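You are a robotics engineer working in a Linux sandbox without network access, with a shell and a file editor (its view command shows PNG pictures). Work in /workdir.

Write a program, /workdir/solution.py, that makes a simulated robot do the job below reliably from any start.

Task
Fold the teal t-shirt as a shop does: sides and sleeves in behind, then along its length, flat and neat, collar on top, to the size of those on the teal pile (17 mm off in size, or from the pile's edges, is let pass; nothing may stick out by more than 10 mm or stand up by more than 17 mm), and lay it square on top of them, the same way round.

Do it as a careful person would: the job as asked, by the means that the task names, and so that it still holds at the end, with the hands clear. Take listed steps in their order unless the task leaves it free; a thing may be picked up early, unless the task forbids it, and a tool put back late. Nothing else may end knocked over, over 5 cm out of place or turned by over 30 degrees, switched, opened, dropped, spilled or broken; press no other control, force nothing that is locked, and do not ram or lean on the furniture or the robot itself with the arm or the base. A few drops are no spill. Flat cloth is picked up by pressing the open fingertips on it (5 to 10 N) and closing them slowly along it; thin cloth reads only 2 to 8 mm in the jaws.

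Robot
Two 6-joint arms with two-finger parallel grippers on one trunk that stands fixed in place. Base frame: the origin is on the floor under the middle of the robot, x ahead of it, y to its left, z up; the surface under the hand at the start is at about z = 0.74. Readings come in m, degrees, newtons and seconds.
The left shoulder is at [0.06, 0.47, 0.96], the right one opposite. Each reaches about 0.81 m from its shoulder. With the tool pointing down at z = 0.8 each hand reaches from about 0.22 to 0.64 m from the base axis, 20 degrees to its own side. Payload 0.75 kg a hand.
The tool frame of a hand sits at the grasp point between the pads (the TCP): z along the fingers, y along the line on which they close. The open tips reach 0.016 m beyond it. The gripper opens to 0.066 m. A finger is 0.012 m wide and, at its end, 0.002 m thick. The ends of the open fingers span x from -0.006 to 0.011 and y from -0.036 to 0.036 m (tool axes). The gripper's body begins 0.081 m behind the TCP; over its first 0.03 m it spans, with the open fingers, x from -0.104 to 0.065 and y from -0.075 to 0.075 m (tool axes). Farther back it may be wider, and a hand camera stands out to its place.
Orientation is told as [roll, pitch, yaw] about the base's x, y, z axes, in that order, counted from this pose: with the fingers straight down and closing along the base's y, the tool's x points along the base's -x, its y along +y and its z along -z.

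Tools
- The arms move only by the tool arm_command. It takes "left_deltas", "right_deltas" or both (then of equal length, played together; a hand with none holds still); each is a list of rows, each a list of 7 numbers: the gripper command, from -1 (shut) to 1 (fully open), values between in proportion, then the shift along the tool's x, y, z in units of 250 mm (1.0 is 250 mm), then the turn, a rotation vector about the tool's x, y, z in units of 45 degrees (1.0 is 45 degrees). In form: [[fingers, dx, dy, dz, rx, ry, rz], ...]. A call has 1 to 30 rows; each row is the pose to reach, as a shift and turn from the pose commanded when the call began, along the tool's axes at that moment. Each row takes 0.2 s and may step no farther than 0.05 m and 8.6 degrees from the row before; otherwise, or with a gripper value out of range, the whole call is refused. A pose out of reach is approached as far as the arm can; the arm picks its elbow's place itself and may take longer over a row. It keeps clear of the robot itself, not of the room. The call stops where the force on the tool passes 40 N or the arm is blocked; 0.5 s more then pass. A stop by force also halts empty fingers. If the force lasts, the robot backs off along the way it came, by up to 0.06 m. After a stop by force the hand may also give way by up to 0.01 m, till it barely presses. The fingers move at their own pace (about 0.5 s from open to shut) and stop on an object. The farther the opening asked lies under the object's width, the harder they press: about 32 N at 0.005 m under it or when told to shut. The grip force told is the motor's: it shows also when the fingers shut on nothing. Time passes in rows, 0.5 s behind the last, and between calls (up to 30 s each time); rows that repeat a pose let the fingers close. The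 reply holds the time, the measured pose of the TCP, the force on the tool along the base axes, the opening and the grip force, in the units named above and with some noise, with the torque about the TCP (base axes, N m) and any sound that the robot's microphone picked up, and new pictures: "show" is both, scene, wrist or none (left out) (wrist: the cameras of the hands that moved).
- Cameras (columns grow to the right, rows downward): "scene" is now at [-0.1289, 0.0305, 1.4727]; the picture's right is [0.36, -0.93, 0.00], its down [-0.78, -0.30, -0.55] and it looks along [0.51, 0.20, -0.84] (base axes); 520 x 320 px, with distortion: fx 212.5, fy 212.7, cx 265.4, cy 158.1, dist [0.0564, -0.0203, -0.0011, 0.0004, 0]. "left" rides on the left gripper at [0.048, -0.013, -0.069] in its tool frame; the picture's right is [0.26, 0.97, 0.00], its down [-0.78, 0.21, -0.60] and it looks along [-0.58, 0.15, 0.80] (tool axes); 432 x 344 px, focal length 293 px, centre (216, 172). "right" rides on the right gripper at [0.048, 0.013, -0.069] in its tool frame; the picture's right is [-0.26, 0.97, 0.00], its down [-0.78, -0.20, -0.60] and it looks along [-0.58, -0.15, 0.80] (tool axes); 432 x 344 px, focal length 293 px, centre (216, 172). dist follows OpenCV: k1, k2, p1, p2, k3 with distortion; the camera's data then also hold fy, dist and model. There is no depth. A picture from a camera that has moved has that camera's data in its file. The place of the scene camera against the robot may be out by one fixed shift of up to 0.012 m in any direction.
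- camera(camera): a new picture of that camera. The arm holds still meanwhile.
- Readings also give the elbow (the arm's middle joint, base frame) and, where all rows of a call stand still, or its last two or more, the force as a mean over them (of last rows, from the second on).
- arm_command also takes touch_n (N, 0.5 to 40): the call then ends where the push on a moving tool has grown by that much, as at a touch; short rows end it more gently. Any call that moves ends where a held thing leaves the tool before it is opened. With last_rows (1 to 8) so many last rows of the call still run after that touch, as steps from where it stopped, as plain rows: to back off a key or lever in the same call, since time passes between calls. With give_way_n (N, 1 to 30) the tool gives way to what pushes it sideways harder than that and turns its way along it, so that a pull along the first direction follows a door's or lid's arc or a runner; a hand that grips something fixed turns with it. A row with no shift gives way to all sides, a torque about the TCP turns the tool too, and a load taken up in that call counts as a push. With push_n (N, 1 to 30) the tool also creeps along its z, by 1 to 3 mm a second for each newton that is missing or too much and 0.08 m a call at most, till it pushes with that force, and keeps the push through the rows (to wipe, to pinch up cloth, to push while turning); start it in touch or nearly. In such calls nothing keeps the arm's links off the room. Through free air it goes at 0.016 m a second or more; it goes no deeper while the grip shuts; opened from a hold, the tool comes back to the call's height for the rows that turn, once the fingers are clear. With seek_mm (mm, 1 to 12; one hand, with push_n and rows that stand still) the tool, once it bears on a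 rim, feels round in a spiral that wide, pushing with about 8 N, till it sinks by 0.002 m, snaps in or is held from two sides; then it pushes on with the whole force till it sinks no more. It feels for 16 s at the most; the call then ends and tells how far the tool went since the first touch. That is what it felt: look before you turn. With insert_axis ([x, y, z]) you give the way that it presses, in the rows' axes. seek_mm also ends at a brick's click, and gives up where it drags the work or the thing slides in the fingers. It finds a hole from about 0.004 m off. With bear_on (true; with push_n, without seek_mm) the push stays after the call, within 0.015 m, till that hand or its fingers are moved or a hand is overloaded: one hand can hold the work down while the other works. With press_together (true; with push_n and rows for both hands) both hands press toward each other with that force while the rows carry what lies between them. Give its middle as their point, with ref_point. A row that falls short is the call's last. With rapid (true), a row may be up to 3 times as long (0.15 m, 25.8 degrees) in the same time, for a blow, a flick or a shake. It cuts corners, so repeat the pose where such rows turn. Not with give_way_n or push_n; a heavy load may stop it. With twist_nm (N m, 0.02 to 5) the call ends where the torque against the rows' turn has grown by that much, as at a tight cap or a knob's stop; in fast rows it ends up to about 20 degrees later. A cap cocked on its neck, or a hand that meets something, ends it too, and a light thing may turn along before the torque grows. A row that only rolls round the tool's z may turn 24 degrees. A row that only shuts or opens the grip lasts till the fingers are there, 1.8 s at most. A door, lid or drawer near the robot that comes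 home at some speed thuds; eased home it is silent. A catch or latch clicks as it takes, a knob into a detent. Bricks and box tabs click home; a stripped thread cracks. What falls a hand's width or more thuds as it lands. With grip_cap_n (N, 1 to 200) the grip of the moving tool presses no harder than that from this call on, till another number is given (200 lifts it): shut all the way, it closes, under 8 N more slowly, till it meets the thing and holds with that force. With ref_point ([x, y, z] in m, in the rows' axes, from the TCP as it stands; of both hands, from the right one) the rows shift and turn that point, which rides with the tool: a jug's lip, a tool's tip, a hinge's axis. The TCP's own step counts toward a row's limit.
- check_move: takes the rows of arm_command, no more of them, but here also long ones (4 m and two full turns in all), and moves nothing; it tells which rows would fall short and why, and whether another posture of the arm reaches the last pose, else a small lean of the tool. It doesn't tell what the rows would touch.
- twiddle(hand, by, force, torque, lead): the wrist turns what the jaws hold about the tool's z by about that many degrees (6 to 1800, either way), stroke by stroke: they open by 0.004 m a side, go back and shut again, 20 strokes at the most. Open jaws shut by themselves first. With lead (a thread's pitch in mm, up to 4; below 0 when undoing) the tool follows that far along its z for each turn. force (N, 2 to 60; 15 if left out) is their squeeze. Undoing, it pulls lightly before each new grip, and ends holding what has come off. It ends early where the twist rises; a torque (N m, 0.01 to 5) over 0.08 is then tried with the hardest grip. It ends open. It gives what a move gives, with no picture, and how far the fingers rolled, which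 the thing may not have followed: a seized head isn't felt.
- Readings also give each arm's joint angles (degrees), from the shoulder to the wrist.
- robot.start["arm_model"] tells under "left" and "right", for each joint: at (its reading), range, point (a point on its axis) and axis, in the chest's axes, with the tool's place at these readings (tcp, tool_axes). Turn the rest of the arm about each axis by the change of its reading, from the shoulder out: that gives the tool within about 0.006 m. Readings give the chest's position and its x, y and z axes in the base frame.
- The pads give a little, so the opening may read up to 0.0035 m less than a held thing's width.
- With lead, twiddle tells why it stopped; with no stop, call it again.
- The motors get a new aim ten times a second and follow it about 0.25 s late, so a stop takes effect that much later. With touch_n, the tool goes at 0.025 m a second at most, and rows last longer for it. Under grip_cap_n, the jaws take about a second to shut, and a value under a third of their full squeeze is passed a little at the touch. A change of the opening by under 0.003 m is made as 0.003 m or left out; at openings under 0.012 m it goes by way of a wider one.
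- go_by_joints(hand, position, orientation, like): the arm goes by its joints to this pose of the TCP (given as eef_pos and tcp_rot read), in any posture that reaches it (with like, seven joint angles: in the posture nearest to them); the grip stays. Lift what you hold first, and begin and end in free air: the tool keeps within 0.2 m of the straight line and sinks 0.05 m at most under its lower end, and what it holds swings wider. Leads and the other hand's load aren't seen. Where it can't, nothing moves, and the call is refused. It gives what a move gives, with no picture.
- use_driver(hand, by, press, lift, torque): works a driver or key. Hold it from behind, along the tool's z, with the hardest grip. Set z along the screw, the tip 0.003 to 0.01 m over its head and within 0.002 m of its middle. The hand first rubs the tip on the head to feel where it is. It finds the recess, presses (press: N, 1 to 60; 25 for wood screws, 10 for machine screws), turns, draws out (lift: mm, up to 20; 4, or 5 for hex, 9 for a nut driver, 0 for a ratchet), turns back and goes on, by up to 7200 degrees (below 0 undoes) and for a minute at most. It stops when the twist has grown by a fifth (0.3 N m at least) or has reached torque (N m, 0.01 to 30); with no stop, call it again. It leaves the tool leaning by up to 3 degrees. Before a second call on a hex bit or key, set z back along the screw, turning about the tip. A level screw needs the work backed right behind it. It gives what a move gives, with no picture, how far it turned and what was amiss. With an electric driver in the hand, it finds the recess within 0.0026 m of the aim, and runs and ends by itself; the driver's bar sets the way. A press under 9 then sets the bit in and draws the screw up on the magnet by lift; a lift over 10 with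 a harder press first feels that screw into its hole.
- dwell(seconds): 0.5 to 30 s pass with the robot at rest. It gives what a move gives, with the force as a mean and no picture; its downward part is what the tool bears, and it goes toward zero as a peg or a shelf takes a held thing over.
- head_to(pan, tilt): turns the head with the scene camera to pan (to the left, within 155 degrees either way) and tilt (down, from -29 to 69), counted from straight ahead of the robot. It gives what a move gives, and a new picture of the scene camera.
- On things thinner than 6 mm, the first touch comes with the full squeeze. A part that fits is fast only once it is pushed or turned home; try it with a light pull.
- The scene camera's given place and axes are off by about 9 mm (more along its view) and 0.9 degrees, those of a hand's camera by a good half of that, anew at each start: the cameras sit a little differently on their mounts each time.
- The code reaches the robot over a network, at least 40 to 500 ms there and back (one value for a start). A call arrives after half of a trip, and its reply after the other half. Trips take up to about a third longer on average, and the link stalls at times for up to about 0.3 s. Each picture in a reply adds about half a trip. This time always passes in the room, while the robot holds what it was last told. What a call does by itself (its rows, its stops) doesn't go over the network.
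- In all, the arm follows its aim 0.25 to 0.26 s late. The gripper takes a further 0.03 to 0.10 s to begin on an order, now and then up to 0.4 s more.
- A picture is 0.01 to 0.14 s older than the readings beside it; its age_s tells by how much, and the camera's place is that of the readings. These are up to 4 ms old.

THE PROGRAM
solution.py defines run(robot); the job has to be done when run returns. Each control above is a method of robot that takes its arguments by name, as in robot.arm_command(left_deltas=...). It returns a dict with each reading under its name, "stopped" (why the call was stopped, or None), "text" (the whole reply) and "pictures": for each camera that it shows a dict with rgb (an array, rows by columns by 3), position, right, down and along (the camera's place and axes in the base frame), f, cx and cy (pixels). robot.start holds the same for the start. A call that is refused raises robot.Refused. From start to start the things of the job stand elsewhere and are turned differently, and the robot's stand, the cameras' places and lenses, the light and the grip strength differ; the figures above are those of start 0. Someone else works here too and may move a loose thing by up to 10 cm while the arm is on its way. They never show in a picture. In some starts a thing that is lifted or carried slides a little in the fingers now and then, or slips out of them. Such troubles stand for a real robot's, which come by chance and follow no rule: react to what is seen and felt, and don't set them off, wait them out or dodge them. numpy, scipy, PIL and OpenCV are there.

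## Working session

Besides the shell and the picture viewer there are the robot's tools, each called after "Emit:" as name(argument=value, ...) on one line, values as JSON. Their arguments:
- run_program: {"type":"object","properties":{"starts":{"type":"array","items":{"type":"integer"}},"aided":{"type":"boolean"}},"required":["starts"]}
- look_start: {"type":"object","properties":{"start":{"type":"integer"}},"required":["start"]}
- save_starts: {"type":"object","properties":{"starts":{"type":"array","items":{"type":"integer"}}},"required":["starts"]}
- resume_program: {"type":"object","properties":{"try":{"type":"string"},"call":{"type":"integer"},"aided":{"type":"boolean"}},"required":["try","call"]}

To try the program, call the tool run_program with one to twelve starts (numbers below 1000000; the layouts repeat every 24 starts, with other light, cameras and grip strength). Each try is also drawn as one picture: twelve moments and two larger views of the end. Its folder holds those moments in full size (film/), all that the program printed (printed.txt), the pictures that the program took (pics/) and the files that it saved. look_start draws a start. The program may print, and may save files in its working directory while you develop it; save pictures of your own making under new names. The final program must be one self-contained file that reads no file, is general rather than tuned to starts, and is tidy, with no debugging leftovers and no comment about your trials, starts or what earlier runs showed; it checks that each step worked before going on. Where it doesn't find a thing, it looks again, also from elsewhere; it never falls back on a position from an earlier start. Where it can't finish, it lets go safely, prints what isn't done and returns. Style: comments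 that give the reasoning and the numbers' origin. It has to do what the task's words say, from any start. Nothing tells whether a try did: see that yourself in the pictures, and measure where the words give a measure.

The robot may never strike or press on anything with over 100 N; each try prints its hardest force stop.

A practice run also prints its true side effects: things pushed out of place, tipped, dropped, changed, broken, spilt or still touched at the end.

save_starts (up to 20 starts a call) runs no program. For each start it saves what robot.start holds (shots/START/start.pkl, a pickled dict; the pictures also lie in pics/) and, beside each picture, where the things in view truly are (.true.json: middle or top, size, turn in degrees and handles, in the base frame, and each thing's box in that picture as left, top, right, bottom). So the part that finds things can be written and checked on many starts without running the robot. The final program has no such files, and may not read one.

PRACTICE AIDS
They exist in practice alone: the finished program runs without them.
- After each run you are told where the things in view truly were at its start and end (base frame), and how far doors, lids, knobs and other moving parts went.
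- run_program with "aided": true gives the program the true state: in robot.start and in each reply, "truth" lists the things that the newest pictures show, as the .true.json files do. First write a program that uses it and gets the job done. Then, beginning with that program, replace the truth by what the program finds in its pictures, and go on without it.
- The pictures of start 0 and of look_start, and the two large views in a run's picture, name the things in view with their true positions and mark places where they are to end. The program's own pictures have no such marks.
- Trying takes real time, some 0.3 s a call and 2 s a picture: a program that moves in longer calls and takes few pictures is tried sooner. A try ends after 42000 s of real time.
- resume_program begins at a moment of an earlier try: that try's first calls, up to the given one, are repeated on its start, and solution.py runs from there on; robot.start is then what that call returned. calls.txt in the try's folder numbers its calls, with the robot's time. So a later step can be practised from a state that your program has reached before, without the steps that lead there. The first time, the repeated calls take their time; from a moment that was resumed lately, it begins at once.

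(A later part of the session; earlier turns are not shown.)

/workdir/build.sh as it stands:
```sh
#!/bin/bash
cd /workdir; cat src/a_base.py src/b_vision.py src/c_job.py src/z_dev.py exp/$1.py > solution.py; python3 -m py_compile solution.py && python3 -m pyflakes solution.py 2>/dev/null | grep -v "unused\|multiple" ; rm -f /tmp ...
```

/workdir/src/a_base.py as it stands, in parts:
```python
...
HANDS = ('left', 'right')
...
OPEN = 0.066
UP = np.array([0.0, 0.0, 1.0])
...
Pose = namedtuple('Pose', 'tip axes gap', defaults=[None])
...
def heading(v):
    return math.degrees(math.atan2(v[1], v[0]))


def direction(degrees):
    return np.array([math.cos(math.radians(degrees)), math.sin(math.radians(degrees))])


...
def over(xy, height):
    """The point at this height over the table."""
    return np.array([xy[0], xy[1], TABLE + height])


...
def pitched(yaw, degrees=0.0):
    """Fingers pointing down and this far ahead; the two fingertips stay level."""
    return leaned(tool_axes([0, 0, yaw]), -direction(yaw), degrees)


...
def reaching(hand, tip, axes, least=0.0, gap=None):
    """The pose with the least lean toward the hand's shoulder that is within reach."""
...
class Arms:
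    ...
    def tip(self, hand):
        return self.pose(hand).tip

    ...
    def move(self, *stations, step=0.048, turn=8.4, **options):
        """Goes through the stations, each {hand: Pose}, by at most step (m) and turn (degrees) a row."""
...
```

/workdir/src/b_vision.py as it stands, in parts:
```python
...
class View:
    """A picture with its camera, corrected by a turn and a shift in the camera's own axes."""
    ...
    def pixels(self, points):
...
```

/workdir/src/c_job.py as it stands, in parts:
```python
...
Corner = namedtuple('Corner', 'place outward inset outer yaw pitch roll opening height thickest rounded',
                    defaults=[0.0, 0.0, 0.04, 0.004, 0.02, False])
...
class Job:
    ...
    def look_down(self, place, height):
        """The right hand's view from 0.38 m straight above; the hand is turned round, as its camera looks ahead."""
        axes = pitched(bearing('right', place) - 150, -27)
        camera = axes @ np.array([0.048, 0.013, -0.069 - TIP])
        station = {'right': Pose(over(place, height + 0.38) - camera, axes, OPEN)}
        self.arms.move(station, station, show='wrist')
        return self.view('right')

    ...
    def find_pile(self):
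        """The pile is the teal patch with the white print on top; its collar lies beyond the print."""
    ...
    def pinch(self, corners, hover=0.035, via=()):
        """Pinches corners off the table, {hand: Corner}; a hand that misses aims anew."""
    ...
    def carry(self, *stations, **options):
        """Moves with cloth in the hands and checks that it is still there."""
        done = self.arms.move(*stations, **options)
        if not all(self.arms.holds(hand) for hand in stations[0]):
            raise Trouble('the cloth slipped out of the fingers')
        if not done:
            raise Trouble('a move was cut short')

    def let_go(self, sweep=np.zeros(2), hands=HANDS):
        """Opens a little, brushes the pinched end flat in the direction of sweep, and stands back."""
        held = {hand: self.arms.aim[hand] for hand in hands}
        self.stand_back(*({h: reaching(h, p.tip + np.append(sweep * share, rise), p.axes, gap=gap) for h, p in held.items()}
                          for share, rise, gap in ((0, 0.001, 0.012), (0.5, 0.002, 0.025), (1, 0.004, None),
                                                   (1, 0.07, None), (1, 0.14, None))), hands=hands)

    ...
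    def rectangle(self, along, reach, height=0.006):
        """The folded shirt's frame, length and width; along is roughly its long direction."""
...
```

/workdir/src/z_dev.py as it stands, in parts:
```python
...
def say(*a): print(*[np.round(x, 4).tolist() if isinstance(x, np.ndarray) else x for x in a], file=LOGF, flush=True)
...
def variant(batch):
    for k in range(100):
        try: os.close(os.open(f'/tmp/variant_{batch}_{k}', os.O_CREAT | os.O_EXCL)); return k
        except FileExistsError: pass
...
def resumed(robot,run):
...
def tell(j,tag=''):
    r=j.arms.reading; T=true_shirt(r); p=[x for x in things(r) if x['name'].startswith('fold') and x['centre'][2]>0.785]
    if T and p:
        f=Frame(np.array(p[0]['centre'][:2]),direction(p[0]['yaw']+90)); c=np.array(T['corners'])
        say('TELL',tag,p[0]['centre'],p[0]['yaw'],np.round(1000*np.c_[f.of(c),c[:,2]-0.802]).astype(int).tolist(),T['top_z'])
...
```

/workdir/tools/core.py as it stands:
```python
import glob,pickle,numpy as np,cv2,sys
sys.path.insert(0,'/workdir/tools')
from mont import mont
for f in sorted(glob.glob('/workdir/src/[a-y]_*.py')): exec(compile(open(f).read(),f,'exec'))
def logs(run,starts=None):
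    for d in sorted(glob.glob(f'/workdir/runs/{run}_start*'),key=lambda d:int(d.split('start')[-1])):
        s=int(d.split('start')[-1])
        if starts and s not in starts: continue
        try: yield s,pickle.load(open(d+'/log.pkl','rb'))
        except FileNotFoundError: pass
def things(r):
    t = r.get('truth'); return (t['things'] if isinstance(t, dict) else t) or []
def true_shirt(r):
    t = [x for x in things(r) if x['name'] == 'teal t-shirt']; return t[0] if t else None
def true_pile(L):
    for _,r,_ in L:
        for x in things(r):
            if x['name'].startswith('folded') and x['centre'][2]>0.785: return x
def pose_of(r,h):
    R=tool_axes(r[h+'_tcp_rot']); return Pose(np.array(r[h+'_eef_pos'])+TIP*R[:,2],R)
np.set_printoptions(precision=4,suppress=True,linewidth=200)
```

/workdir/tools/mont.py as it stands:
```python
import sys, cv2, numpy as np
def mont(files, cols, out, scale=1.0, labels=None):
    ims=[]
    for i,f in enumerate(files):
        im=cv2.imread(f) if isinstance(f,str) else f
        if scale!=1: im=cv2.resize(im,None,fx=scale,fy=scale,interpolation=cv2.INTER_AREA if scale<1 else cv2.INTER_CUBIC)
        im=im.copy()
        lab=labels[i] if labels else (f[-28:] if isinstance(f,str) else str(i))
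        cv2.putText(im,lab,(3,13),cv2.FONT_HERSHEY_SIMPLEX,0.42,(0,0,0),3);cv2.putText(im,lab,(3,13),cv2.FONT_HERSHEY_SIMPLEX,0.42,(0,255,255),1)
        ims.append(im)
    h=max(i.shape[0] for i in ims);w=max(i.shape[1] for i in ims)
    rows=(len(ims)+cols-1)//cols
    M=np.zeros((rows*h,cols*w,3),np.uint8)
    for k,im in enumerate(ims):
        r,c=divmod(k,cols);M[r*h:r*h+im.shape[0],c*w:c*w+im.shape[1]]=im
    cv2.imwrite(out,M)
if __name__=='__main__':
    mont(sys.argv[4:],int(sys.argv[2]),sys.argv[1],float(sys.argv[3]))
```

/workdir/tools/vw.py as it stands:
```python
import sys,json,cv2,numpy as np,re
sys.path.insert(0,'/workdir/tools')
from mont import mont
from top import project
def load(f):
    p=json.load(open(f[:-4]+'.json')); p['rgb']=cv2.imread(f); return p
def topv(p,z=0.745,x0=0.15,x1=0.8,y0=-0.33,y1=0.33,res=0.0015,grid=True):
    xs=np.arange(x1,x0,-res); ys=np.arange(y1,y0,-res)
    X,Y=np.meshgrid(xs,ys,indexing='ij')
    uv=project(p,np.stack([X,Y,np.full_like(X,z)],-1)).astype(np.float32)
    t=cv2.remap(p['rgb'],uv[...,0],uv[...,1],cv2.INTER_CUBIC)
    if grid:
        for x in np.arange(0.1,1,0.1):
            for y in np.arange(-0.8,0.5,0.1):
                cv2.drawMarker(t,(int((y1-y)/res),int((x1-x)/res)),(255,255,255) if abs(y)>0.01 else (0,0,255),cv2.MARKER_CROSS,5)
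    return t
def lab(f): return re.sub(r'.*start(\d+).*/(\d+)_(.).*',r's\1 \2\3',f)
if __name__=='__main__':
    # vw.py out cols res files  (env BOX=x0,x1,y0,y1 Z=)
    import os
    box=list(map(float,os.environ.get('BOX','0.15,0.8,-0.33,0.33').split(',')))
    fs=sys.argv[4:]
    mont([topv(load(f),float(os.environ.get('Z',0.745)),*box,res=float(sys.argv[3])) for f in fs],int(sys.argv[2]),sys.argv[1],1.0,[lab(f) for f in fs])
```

View /workdir/v/a.png

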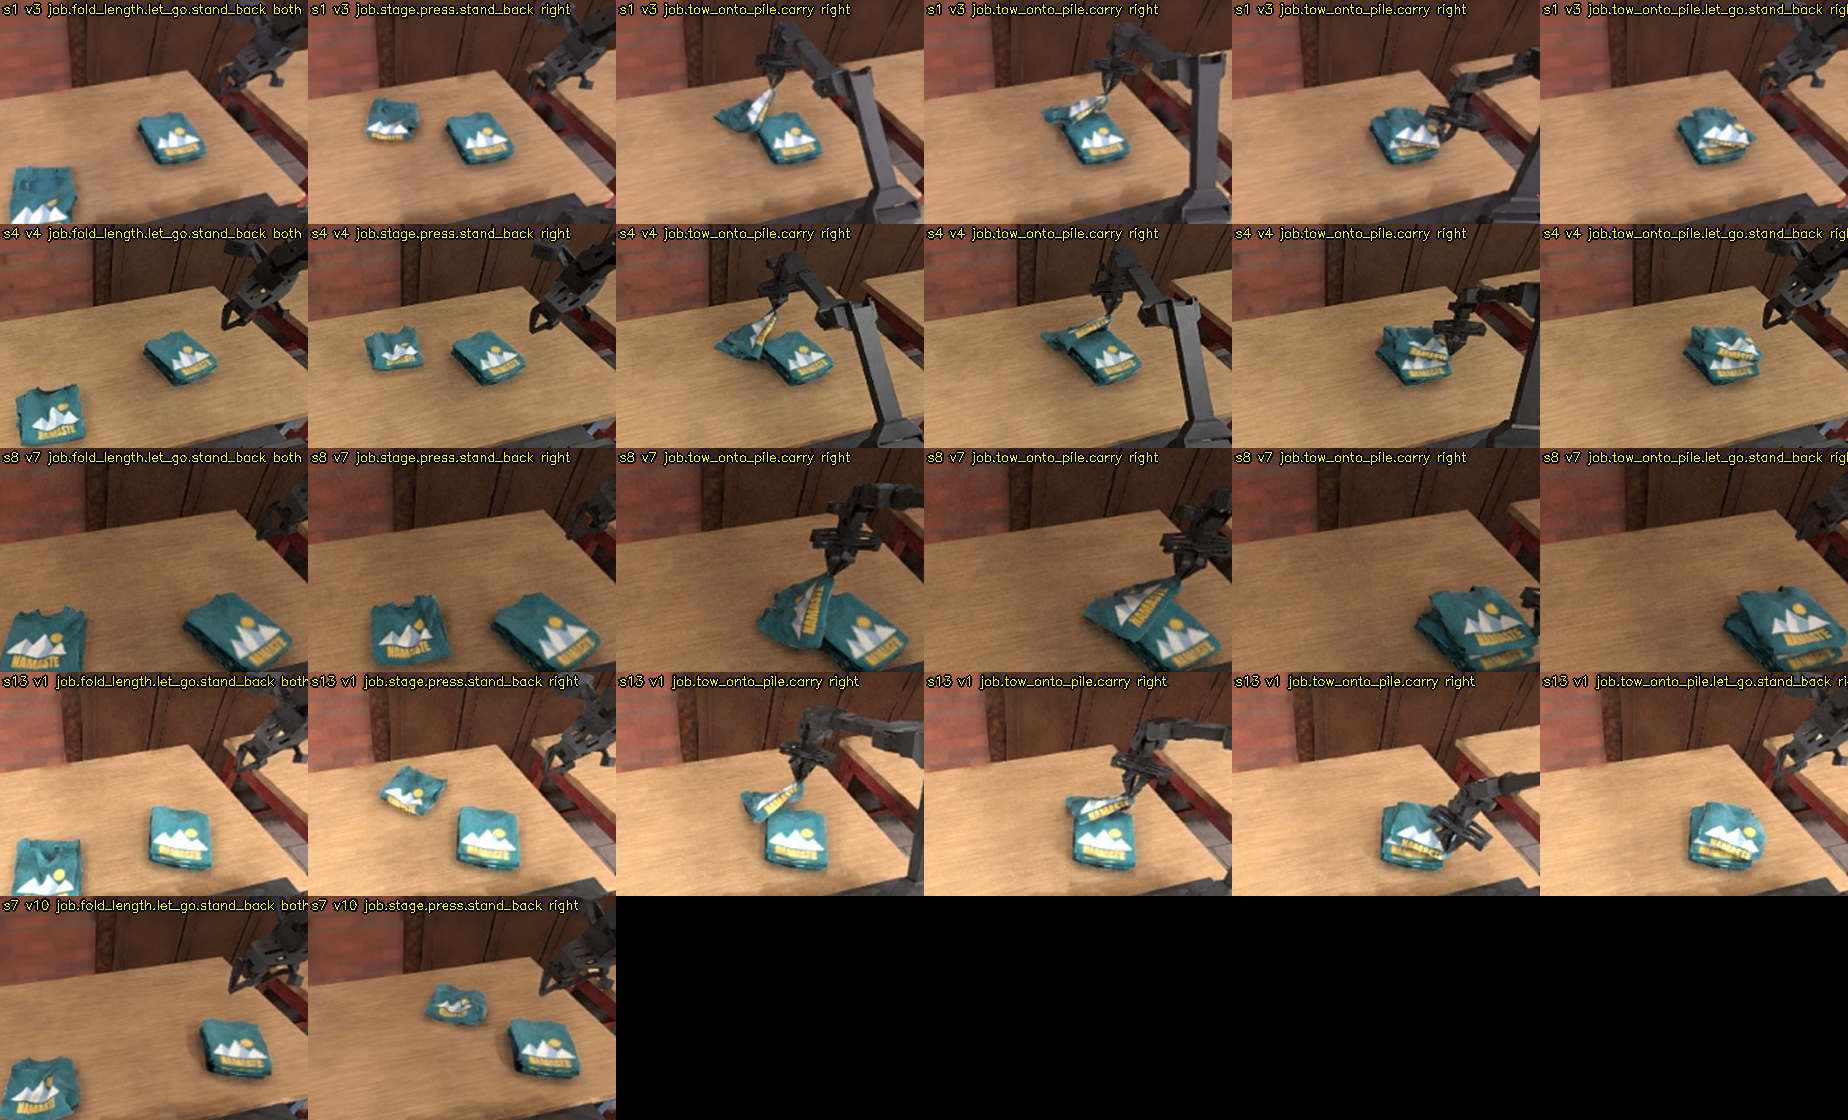

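View /workdir/v/b.png

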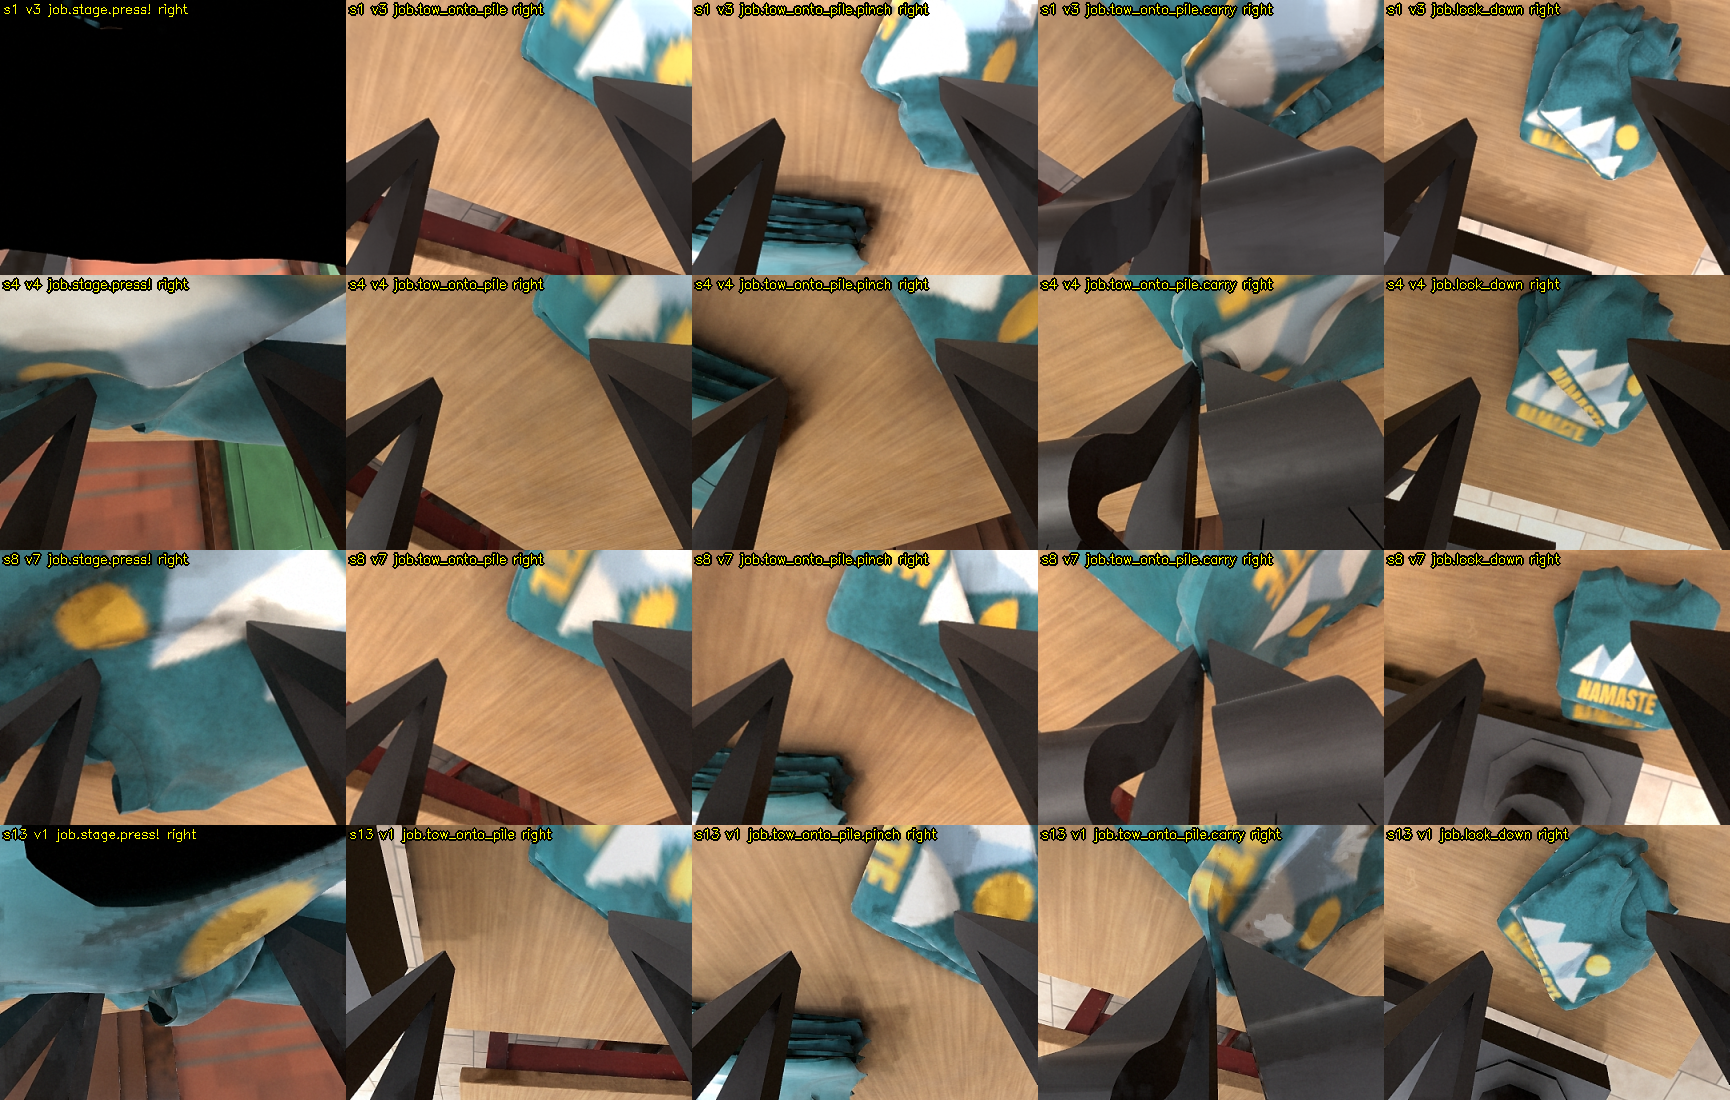

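```bash
cd /workdir && grep -n "^\[4[2-9]\]" runs/024_start0/log.txt | cut -c1-90; sed -n '44,48p' runs/024_start0/calls.txt | cut -c1-80; grep -n "^\[4[2-9]\]" runs/028_start8/log.txt | cut -c1-90; sed -n '44,48p' runs/028_start8/calls.txt | cut -c1-80
cat > exp/g2.py <<'EOF'
P={}
def watch(j,place,z=0.08,yaw=-90,dist=0.33):
    st={'left':reaching('left',over(np.array(place)-dist*direction(yaw),z+0.06),pitched(yaw,36),gap=OPEN)}
    j.arms.move(st)
def snap(j,tag):
    j.arms.move({h:j.arms.aim[h] for h in HANDS},show='both'); tell(j,tag)
def job(robot):
    j,s,t=resumed(robot,'024'); k=variant('g2'); say('variant',k,s,t); arms=j.arms; h='right'
    j.find_pile(); pile=j.pile
    f,l,w=j.rectangle(np.array([1.,0]),0.07,0.012)
    mode=['side','crease','ridgeW','ridgeL'][k]
    def go(*st,**o): j.carry(*[{h:p} for p in st],**o)
    if mode=='side':
        kx=f.at(0.01,-w/2); yaw=heading(f.along)
        j.corner_close_up=lambda hand,c:c.place
        j.pinch({h:Corner(kx,-f.across,0.012*f.across,-f.across,yaw,opening=0.05)},hover=0.06)
        t0=arms.tip(h); Y=heading(pile.along)
        def at(u,z,a=0.01): return reaching(h,over(pile.at(a,u),z),pitched(Y))
        go(Pose(t0+0.04*UP,arms.aim[h].axes),at(0.19,0.06),step=0.03)
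        watch(j,pile.at(0,0.15),yaw=-45,dist=0.36)
        go(at(0.16,0.13),step=0.02); snap(j,'lifted')
        go(at(0.07,0.16),step=0.02); snap(j,'edge')
        go(at(-0.02,0.15),step=0.02); snap(j,'mid')
        go(at(-0.07,0.11),at(-0.085,0.082),step=0.02); snap(j,'down')
    elif mode=='crease':
        kx=f.at(-l/2,0); yaw=heading(f.along)+90
        j.corner_close_up=lambda hand,c:c.place
        j.pinch({h:Corner(kx,-f.along,0.012*f.along,-f.along,yaw,opening=0.05)},hover=0.06)
        t0=arms.tip(h); Y=heading(pile.along)+90
        def at(a,z,u=0.0,dy=0): return reaching(h,over(pile.at(a,u),z),pitched(Y+dy))
        go(Pose(t0+0.03*UP,arms.aim[h].axes),at(0.2,0.05,0.2,50),at(0.3,0.06,0.0,70),at(0.3,0.06,-0.06,60),at(0.2,0.09,-0.03,20),step=0.03)
        watch(j,pile.at(0.15,0.0),yaw=-70,dist=0.38)
        go(at(0.17,0.13,-0.02),step=0.02); snap(j,'lifted')
        go(at(0.08,0.16),step=0.02); snap(j,'edge')
        go(at(-0.02,0.15),step=0.02); snap(j,'mid')
        go(at(-0.085,0.11),at(-0.10,0.082),step=0.02); snap(j,'down')
    else:
        d=0 if mode=='ridgeL' else 90; yaw=heading(f.along)+d
        j.corner_close_up=lambda hand,c:c.place
        j.pinch({h:Corner(f.origin,f.along,np.zeros(2),f.along,yaw,opening=0.066)},hover=0.06)
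        t0=arms.tip(h); Y=heading(pile.along)+d
        def at(z): return reaching(h,over(pile.origin,z),pitched(Y))
        watch(j,f.origin,yaw=-60,dist=0.36)
        go(Pose(t0+0.06*UP,arms.aim[h].axes),step=0.02); snap(j,'lifted')
        go(Pose(t0+0.2*UP,arms.aim[h].axes),step=0.03); snap(j,'edge')
        go(at(0.2),step=0.04); watch(j,pile.origin,yaw=-80,dist=0.36)
        go(at(0.13),step=0.02); snap(j,'mid')
        go(at(0.075),step=0.02); arms.move({h:at(0.072)._replace(gap=OPEN)},{h:at(0.072)}); snap(j,'down')
    j.let_go(hands=(h,)); snap(j,'laid'); j.look_down(pile.origin,0.04)
EOF
./build.sh g2
```

```text
175:[42] job.fold_length.carry both t=144.1 real=1674  
179:[43] job.fold_length.carry both t=147.9 real=1739  
183:[44] job.fold_length.let_go.stand_back both t=150.6 real=1787  ['left hand out of reac
188:[45] job.look_down right t=154.5 real=1844  
191:[46] job.stand_back both t=158.2 real=1881  
196:[47] job.transport.press right t=162.0 real=1886  
199:[48] job.transport.press! right t=166.7 real=1969  
202:[49] job.transport.press.stand_back right t=170.5 real=2004  
44 150.6 s arm_command
45 154.5 s arm_command
46 158.2 s arm_command
47 162.0 s arm_command
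48 166.7 s arm_command
176:[42] job.fold_length.pinch! both t=134.0 real=1977  
180:[43] job.fold_length.carry both t=136.4 real=2047  
184:[44] job.fold_length.carry both t=139.6 real=2144  
188:[45] job.fold_length.let_go.stand_back both t=145.2 real=2216  
192:[46] job.look_down right t=150.6 real=2220  
195:[47] job.stand_back both t=155.7 real=2225  
200:[48] job.stage.press right t=159.0 real=2230  
203:[49] job.stage.press! right t=161.9 real=2320  
44 139.6 s arm_command
45 145.2 s arm_command
46 150.6 s arm_command
47 155.7 s arm_command
48 159.0 s arm_command
```

Emit:
resume_program(try="024_start0", call=46, aided=true)

```text
start 0: the program ran to its end; ended at 199 s after 17 calls; force stops 0; side effects: none; picture: runs/029_start0/film.png
truly, at the start (base frame, m): teal t-shirt middle [0.423, 0.073, 0.768], its own corners (two of the hem, then the upper outer ends) [[0.37, 0.112, 0.742], [0.367, 0.02, 0.742], [0.386, -0.016, 0.741], [0.41, 0.166, 0.741]], the middle of its top edge [0.51, 0.02, 0.742], 21% lying open; folded teal t-shirt middle [0.45, -0.392, 0.792], turned -94.0 degrees
truly, at the end (base frame, m): teal t-shirt middle [0.446, -0.337, 0.796], its own corners (two of the hem, then the upper outer ends) [[0.45, -0.178, 0.757], [0.549, -0.291, 0.757], [0.477, -0.375, 0.803], [0.431, -0.23, 0.75]], the middle of its top edge [0.546, -0.406, 0.804], 37% lying open; folded teal t-shirt middle [0.45, -0.392, 0.792], turned -94.0 degrees; folded teal t-shirt middle [0.453, -0.401, 0.771], turned -93.0 degrees; folded teal t-shirt middle [0.458, -0.397, 0.75], turned -95.0 degrees
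```

Emit:
resume_program(try="024_start0", call=46, aided=true)

```text
start 0: the program ran to its end; ended at 205 s after 18 calls; force stops 0; side effects: none; picture: runs/030_start0/film.png
truly, at the start (base frame, m): teal t-shirt middle [0.423, 0.073, 0.768], its own corners (two of the hem, then the upper outer ends) [[0.37, 0.112, 0.742], [0.367, 0.02, 0.742], [0.386, -0.016, 0.741], [0.41, 0.166, 0.741]], the middle of its top edge [0.51, 0.02, 0.742], 21% lying open; folded teal t-shirt middle [0.45, -0.392, 0.792], turned -94.0 degrees
truly, at the end (base frame, m): teal t-shirt middle [0.447, -0.403, 0.818], its own corners (two of the hem, then the upper outer ends) [[0.552, -0.363, 0.817], [0.523, -0.45, 0.811], [0.483, -0.388, 0.824], [0.48, -0.361, 0.817]], the middle of its top edge [0.547, -0.427, 0.807], 24% lying open; folded teal t-shirt middle [0.449, -0.391, 0.792], turned -94.0 degrees; folded teal t-shirt middle [0.453, -0.401, 0.771], turned -93.0 degrees; folded teal t-shirt middle [0.458, -0.397, 0.75], turned -95.0 degrees
```

Emit:
resume_program(try="024_start0", call=46, aided=true)

```text
start 0: the program ran to its end; ended at 175 s after 8 calls; force stops 0; side effects: souvenir tee is still touched; picture: runs/031_start0/film.png
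truly, at the start (base frame, m): teal t-shirt middle [0.423, 0.073, 0.768], its own corners (two of the hem, then the upper outer ends) [[0.37, 0.112, 0.742], [0.367, 0.02, 0.742], [0.386, -0.016, 0.741], [0.41, 0.166, 0.741]], the middle of its top edge [0.51, 0.02, 0.742], 21% lying open; folded teal t-shirt middle [0.45, -0.392, 0.792], turned -94.0 degrees
truly, at the end (base frame, m): teal t-shirt middle [0.434, -0.017, 0.892], its own corners (two of the hem, then the upper outer ends) [[0.471, -0.011, 0.841], [0.443, -0.028, 0.867], [0.452, 0.006, 0.928], [0.449, 0.021, 0.904]], the middle of its top edge [0.447, -0.027, 0.855], 15% lying open; folded teal t-shirt middle [0.45, -0.392, 0.792], turned -94.0 degrees; folded teal t-shirt middle [0.453, -0.401, 0.771], turned -93.0 degrees; folded teal t-shirt middle [0.458, -0.397, 0.75], turned -95.0 degrees
TROUBLE a move was cut short
```

Emit:
resume_program(try="024_start0", call=46, aided=true)

```text
start 0: the program ran to its end; ended at 176 s after 8 calls; force stops 0; side effects: souvenir tee is still touched; picture: runs/032_start0/film.png
truly, at the start (base frame, m): teal t-shirt middle [0.423, 0.073, 0.768], its own corners (two of the hem, then the upper outer ends) [[0.37, 0.112, 0.742], [0.367, 0.02, 0.742], [0.386, -0.016, 0.741], [0.41, 0.166, 0.741]], the middle of its top edge [0.51, 0.02, 0.742], 21% lying open; folded teal t-shirt middle [0.45, -0.392, 0.792], turned -94.0 degrees
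truly, at the end (base frame, m): teal t-shirt middle [0.432, -0.014, 0.835], its own corners (two of the hem, then the upper outer ends) [[0.52, 0.021, 0.758], [0.499, -0.056, 0.754], [0.447, -0.014, 0.909], [0.448, -0.012, 0.852]], the middle of its top edge [0.499, -0.009, 0.869], 19% lying open; folded teal t-shirt middle [0.45, -0.392, 0.792], turned -94.0 degrees; folded teal t-shirt middle [0.453, -0.401, 0.771], turned -93.0 degrees; folded teal t-shirt middle [0.458, -0.397, 0.75], turned -95.0 degrees
TROUBLE a move was cut short
```

```bash
cd /workdir; cat > tools/snaps.py <<'EOF'
# snaps.py out runs... : scene crop + upright left-hand view for each 'snap', last look_down
exec(open('/workdir/tools/core.py').read())
import os
ims=[];labs=[];N=int(os.environ.get('N',6))
for run in sys.argv[2:]:
    for s,L in logs(run):
        S=[r for t,r,_ in L if 'snap' in t]; rows=[[],[]]
        for r in S[:N-1]:
            p=r['pictures']; v=View(p['scene']); c=v.pixels(pose_of(r,'right').tip if pose_of(r,'right').tip[2]<1.05 else last).astype(int)
            if pose_of(r,'right').tip[2]<1.05: last=pose_of(r,'right').tip
            im=cv2.getRectSubPix(np.ascontiguousarray(p['scene']['rgb']),(126,100),(float(c[0]-10),float(c[1])))
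            rows[0].append(cv2.resize(im,(302,240),interpolation=cv2.INTER_CUBIC)); rows[1].append(cv2.resize(p['left']['rgb'][::-1,::-1],(302,240),interpolation=cv2.INTER_AREA))
        D=[r for t,r,_ in L if 'look_down' in t]
        if D: rows[0].append(cv2.resize(D[-1]['pictures']['right']['rgb'],(302,240),interpolation=cv2.INTER_AREA))
        for row in rows:
            row+=[np.zeros((240,302,3),np.uint8)]*(N-len(row)); ims+=[np.ascontiguousarray(i[...,::-1]) for i in row]; labs+=[f'{run} s{s}']+['']*(N-1)
mont(ims,N,sys.argv[1],1.0,labs)
EOF
python3 tools/snaps.py v/a.png 029 030 031; grep -h "TELL\|reach\|gap" runs/030_start0/log.txt | grep -v "left tip" | cut -c1-200 | tail -22
```

```text
     right tip [0.3345, -0.01, 0.8086] [-0.5, 0.7, 85.4] err [3, -4, 2] F [-1.5, -2.3, 0.6] gap 0.0655 
     right tip [0.3356, -0.0042, 0.7684] [-0.5, 0.0, 85.6] err [6, -1, 4] F [0.4, 0.6, 0.6] gap 0.0504 
     right tip [0.3335, -0.0054, 0.7567] [-0.6, -0.1, 85.7] err [8, 0, 6] F [0.6, 0.2, 0.4] gap 0.0504 
     right tip [0.3332, -0.0058, 0.7454] [-0.8, 0.0, 85.8] err [7, 0, -6] F [0.1, -1.8, 7.3] gap 0.0031 
     right tip [0.6561, -0.4395, 0.7976] [-1.6, 1.9, 113.8] err [-8, 0, -27] F [0.4, 1.2, 0.1] gap 0.0029 
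     right tip [0.6421, -0.433, 0.8082] [1.5, -0.9, 107.1] err [-5, 0, -22] F [-0.4, -1.0, -1.2] gap 0.0029 
     right tip [0.6142, -0.4204, 0.8454] [2.2, -0.3, 87.4] err [-4, 1, -25] F [3.9, -0.4, -0.8] gap 0.0029 
     right tip [0.6138, -0.4203, 0.8452] [2.3, -0.3, 87.2] err [-4, 1, -25] F [5.5, 1.1, -1.0] gap 0.0029 
TELL lifted [0.45, -0.392, 0.792] -94.0 [[115, 23, -12], [170, -99, 25], [333, -34, -34], [236, 139, -60]] 0.86
     right tip [0.5263, -0.3957, 0.882] [1.8, -0.2, 87.2] err [-3, 1, -18] F [3.4, 0.3, 0.4] gap 0.0029 
     right tip [0.5257, -0.3958, 0.8813] [1.9, -0.2, 87.2] err [-4, 0, -19] F [4.7, 0.8, -0.6] gap 0.0029 
TELL edge [0.45, -0.391, 0.792] -94.0 [[55, -80, 67], [209, -101, -38], [223, 73, -49], [106, 71, 16]] 0.896
     right tip [0.4283, -0.3904, 0.8777] [1.3, -0.2, 87.2] err [-1, 0, -12] F [1.9, -0.5, 0.2] gap 0.0029 
     right tip [0.4278, -0.3905, 0.8777] [1.4, -0.2, 87.2] err [-2, 0, -12] F [3.0, 1.1, -0.3] gap 0.0029 
TELL mid [0.449, -0.391, 0.792] -94.0 [[-34, -85, 62], [149, -108, 18], [161, 64, -6], [0, 55, 23]] 0.892
     right tip [0.3502, -0.3856, 0.8193] [0.0, -0.5, 87.2] err [1, 0, -3] F [1.5, -0.8, 1.4] gap 0.0029 
     right tip [0.3498, -0.3856, 0.8189] [0.0, -0.5, 87.2] err [0, 0, -3] F [1.5, -1.0, 0.5] gap 0.0029 
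TELL down [0.449, -0.391, 0.792] -94.0 [[-111, -86, 23], [79, -112, 35], [99, 84, 1], [-51, 64, 12]] 0.851
     right tip [0.2979, -0.4508, 1.1064] [1.0, -23.9, 20.6] err [-2, -1, -14] F [-0.6, -0.5, -1.7] gap 0.066 
     right tip [0.2978, -0.4506, 1.1069] [1.0, -24.0, 20.5] err [-2, -1, -13] F [-0.8, 0.4, -2.1] gap 0.066 
TELL laid [0.449, -0.391, 0.792] -94.0 [[-113, -87, 17], [80, -115, 31], [99, 84, 1], [-50, 64, 12]] 0.849
     right tip [0.4326, -0.3875, 1.0513] [-0.9, 26.4, -138.5] err [-5, -3, -11] F [-1.8, -1.1, -0.8] gap 0.066 
```

View /workdir/v/a.png

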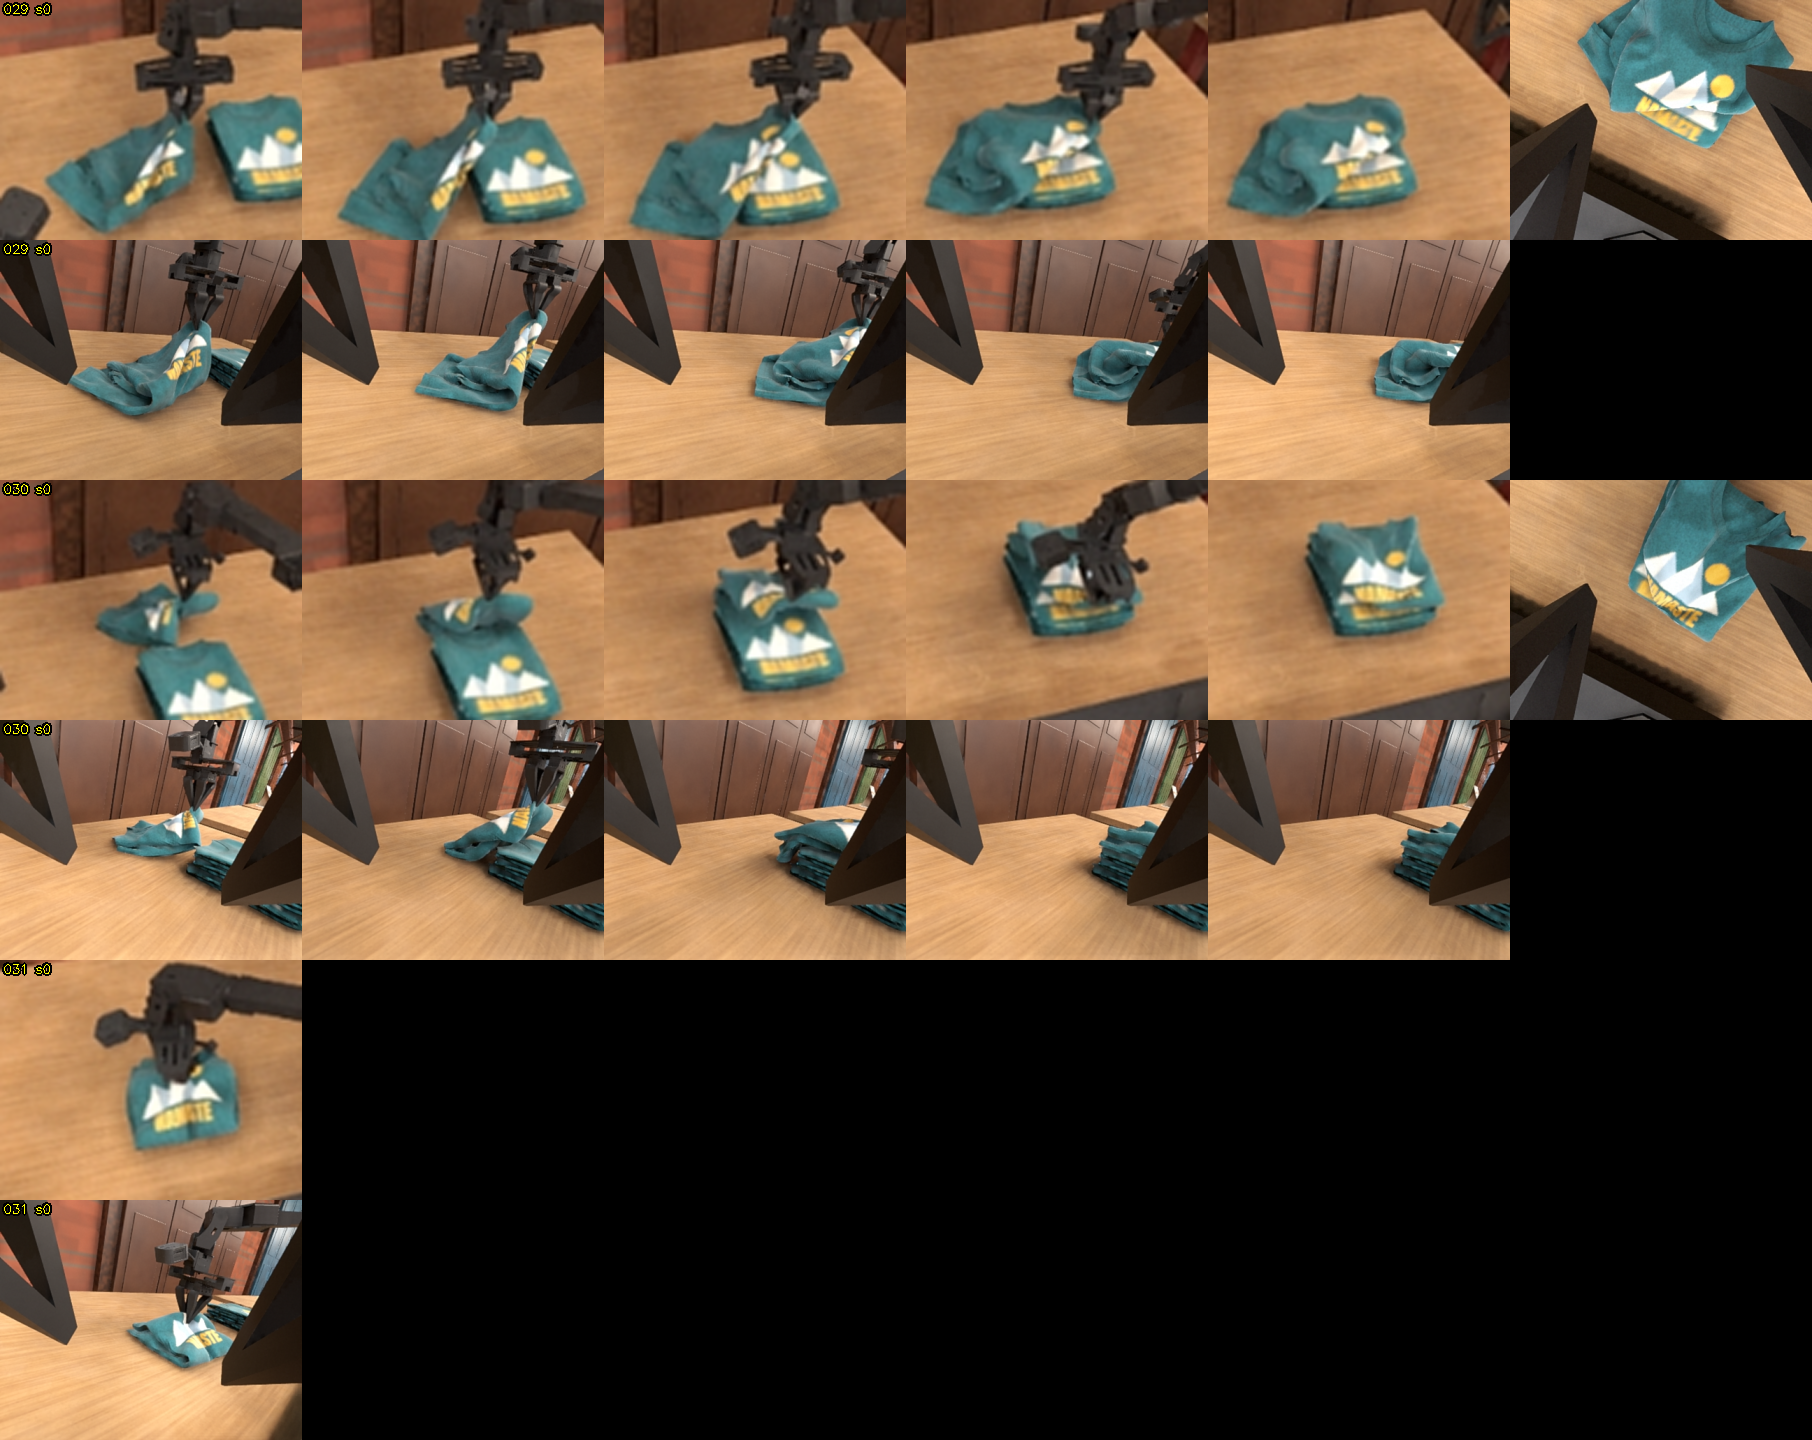

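```bash
cd /workdir && CROP=110,90,330,320 python3 tools/pics.py v/a.png 8 1.0 028 's:lay_crosswise.carry:0,s:lay_crosswise.carry:1,s:lay_crosswise.carry:2,s:lay_crosswise.carry:3' 2,12,9,7,4,8,10,0; python3 tools/pics.py v/b.png 8 0.52 028 'r:fold_far_side.pinch both:1,r:fold_far_side.pinch!:-1,r:fold_far_side.carry:-1,l:fold_far_side.carry:-1' 0,4,7,13,6,8; grep -A2 "lay_crosswise.pinch!" runs/028_start{2,12,9,7,4,8,10,0}/log.txt | grep "tip" | awk '{print $1,$2,$4,$5,$6,$NF}' | sed 's/runs.028_//; s/.log.txt-//'
```

```text
start2 left [0.2877, -0.1256, 0.7426] 0.0029
start2 right [0.5703, -0.1086, 0.7434] 0.0029
start12 left [0.2528, -0.1166, 0.7426] 0.004
start12 right [0.5227, -0.0759, 0.7423] 0.0025
start9 left [0.2681, -0.1404, 0.7475] 0.0028
start9 right [0.5652, -0.0767, 0.746] 0.0028
start7 left [0.2627, -0.163, 0.7458] 0.0024
start7 right [0.5516, -0.0811, 0.7447] 0.0032
start4 left [0.2816, -0.141, 0.7453] 0.0022
start4 right [0.5162, -0.0901, 0.744] 0.0029
start8 left [0.2831, -0.1642, 0.7576] 0.0018
start8 right [0.5548, -0.0765, 0.7433] 0.0024
start10 left [0.2674, -0.1458, 0.7444] 0.0026
start10 right [0.5609, -0.0722, 0.7441] 0.0027
start0 left [0.2648, -0.1487, 0.7414] 0.0026
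start0 right [0.5558, -0.0795, 0.7446] 0.0029
```

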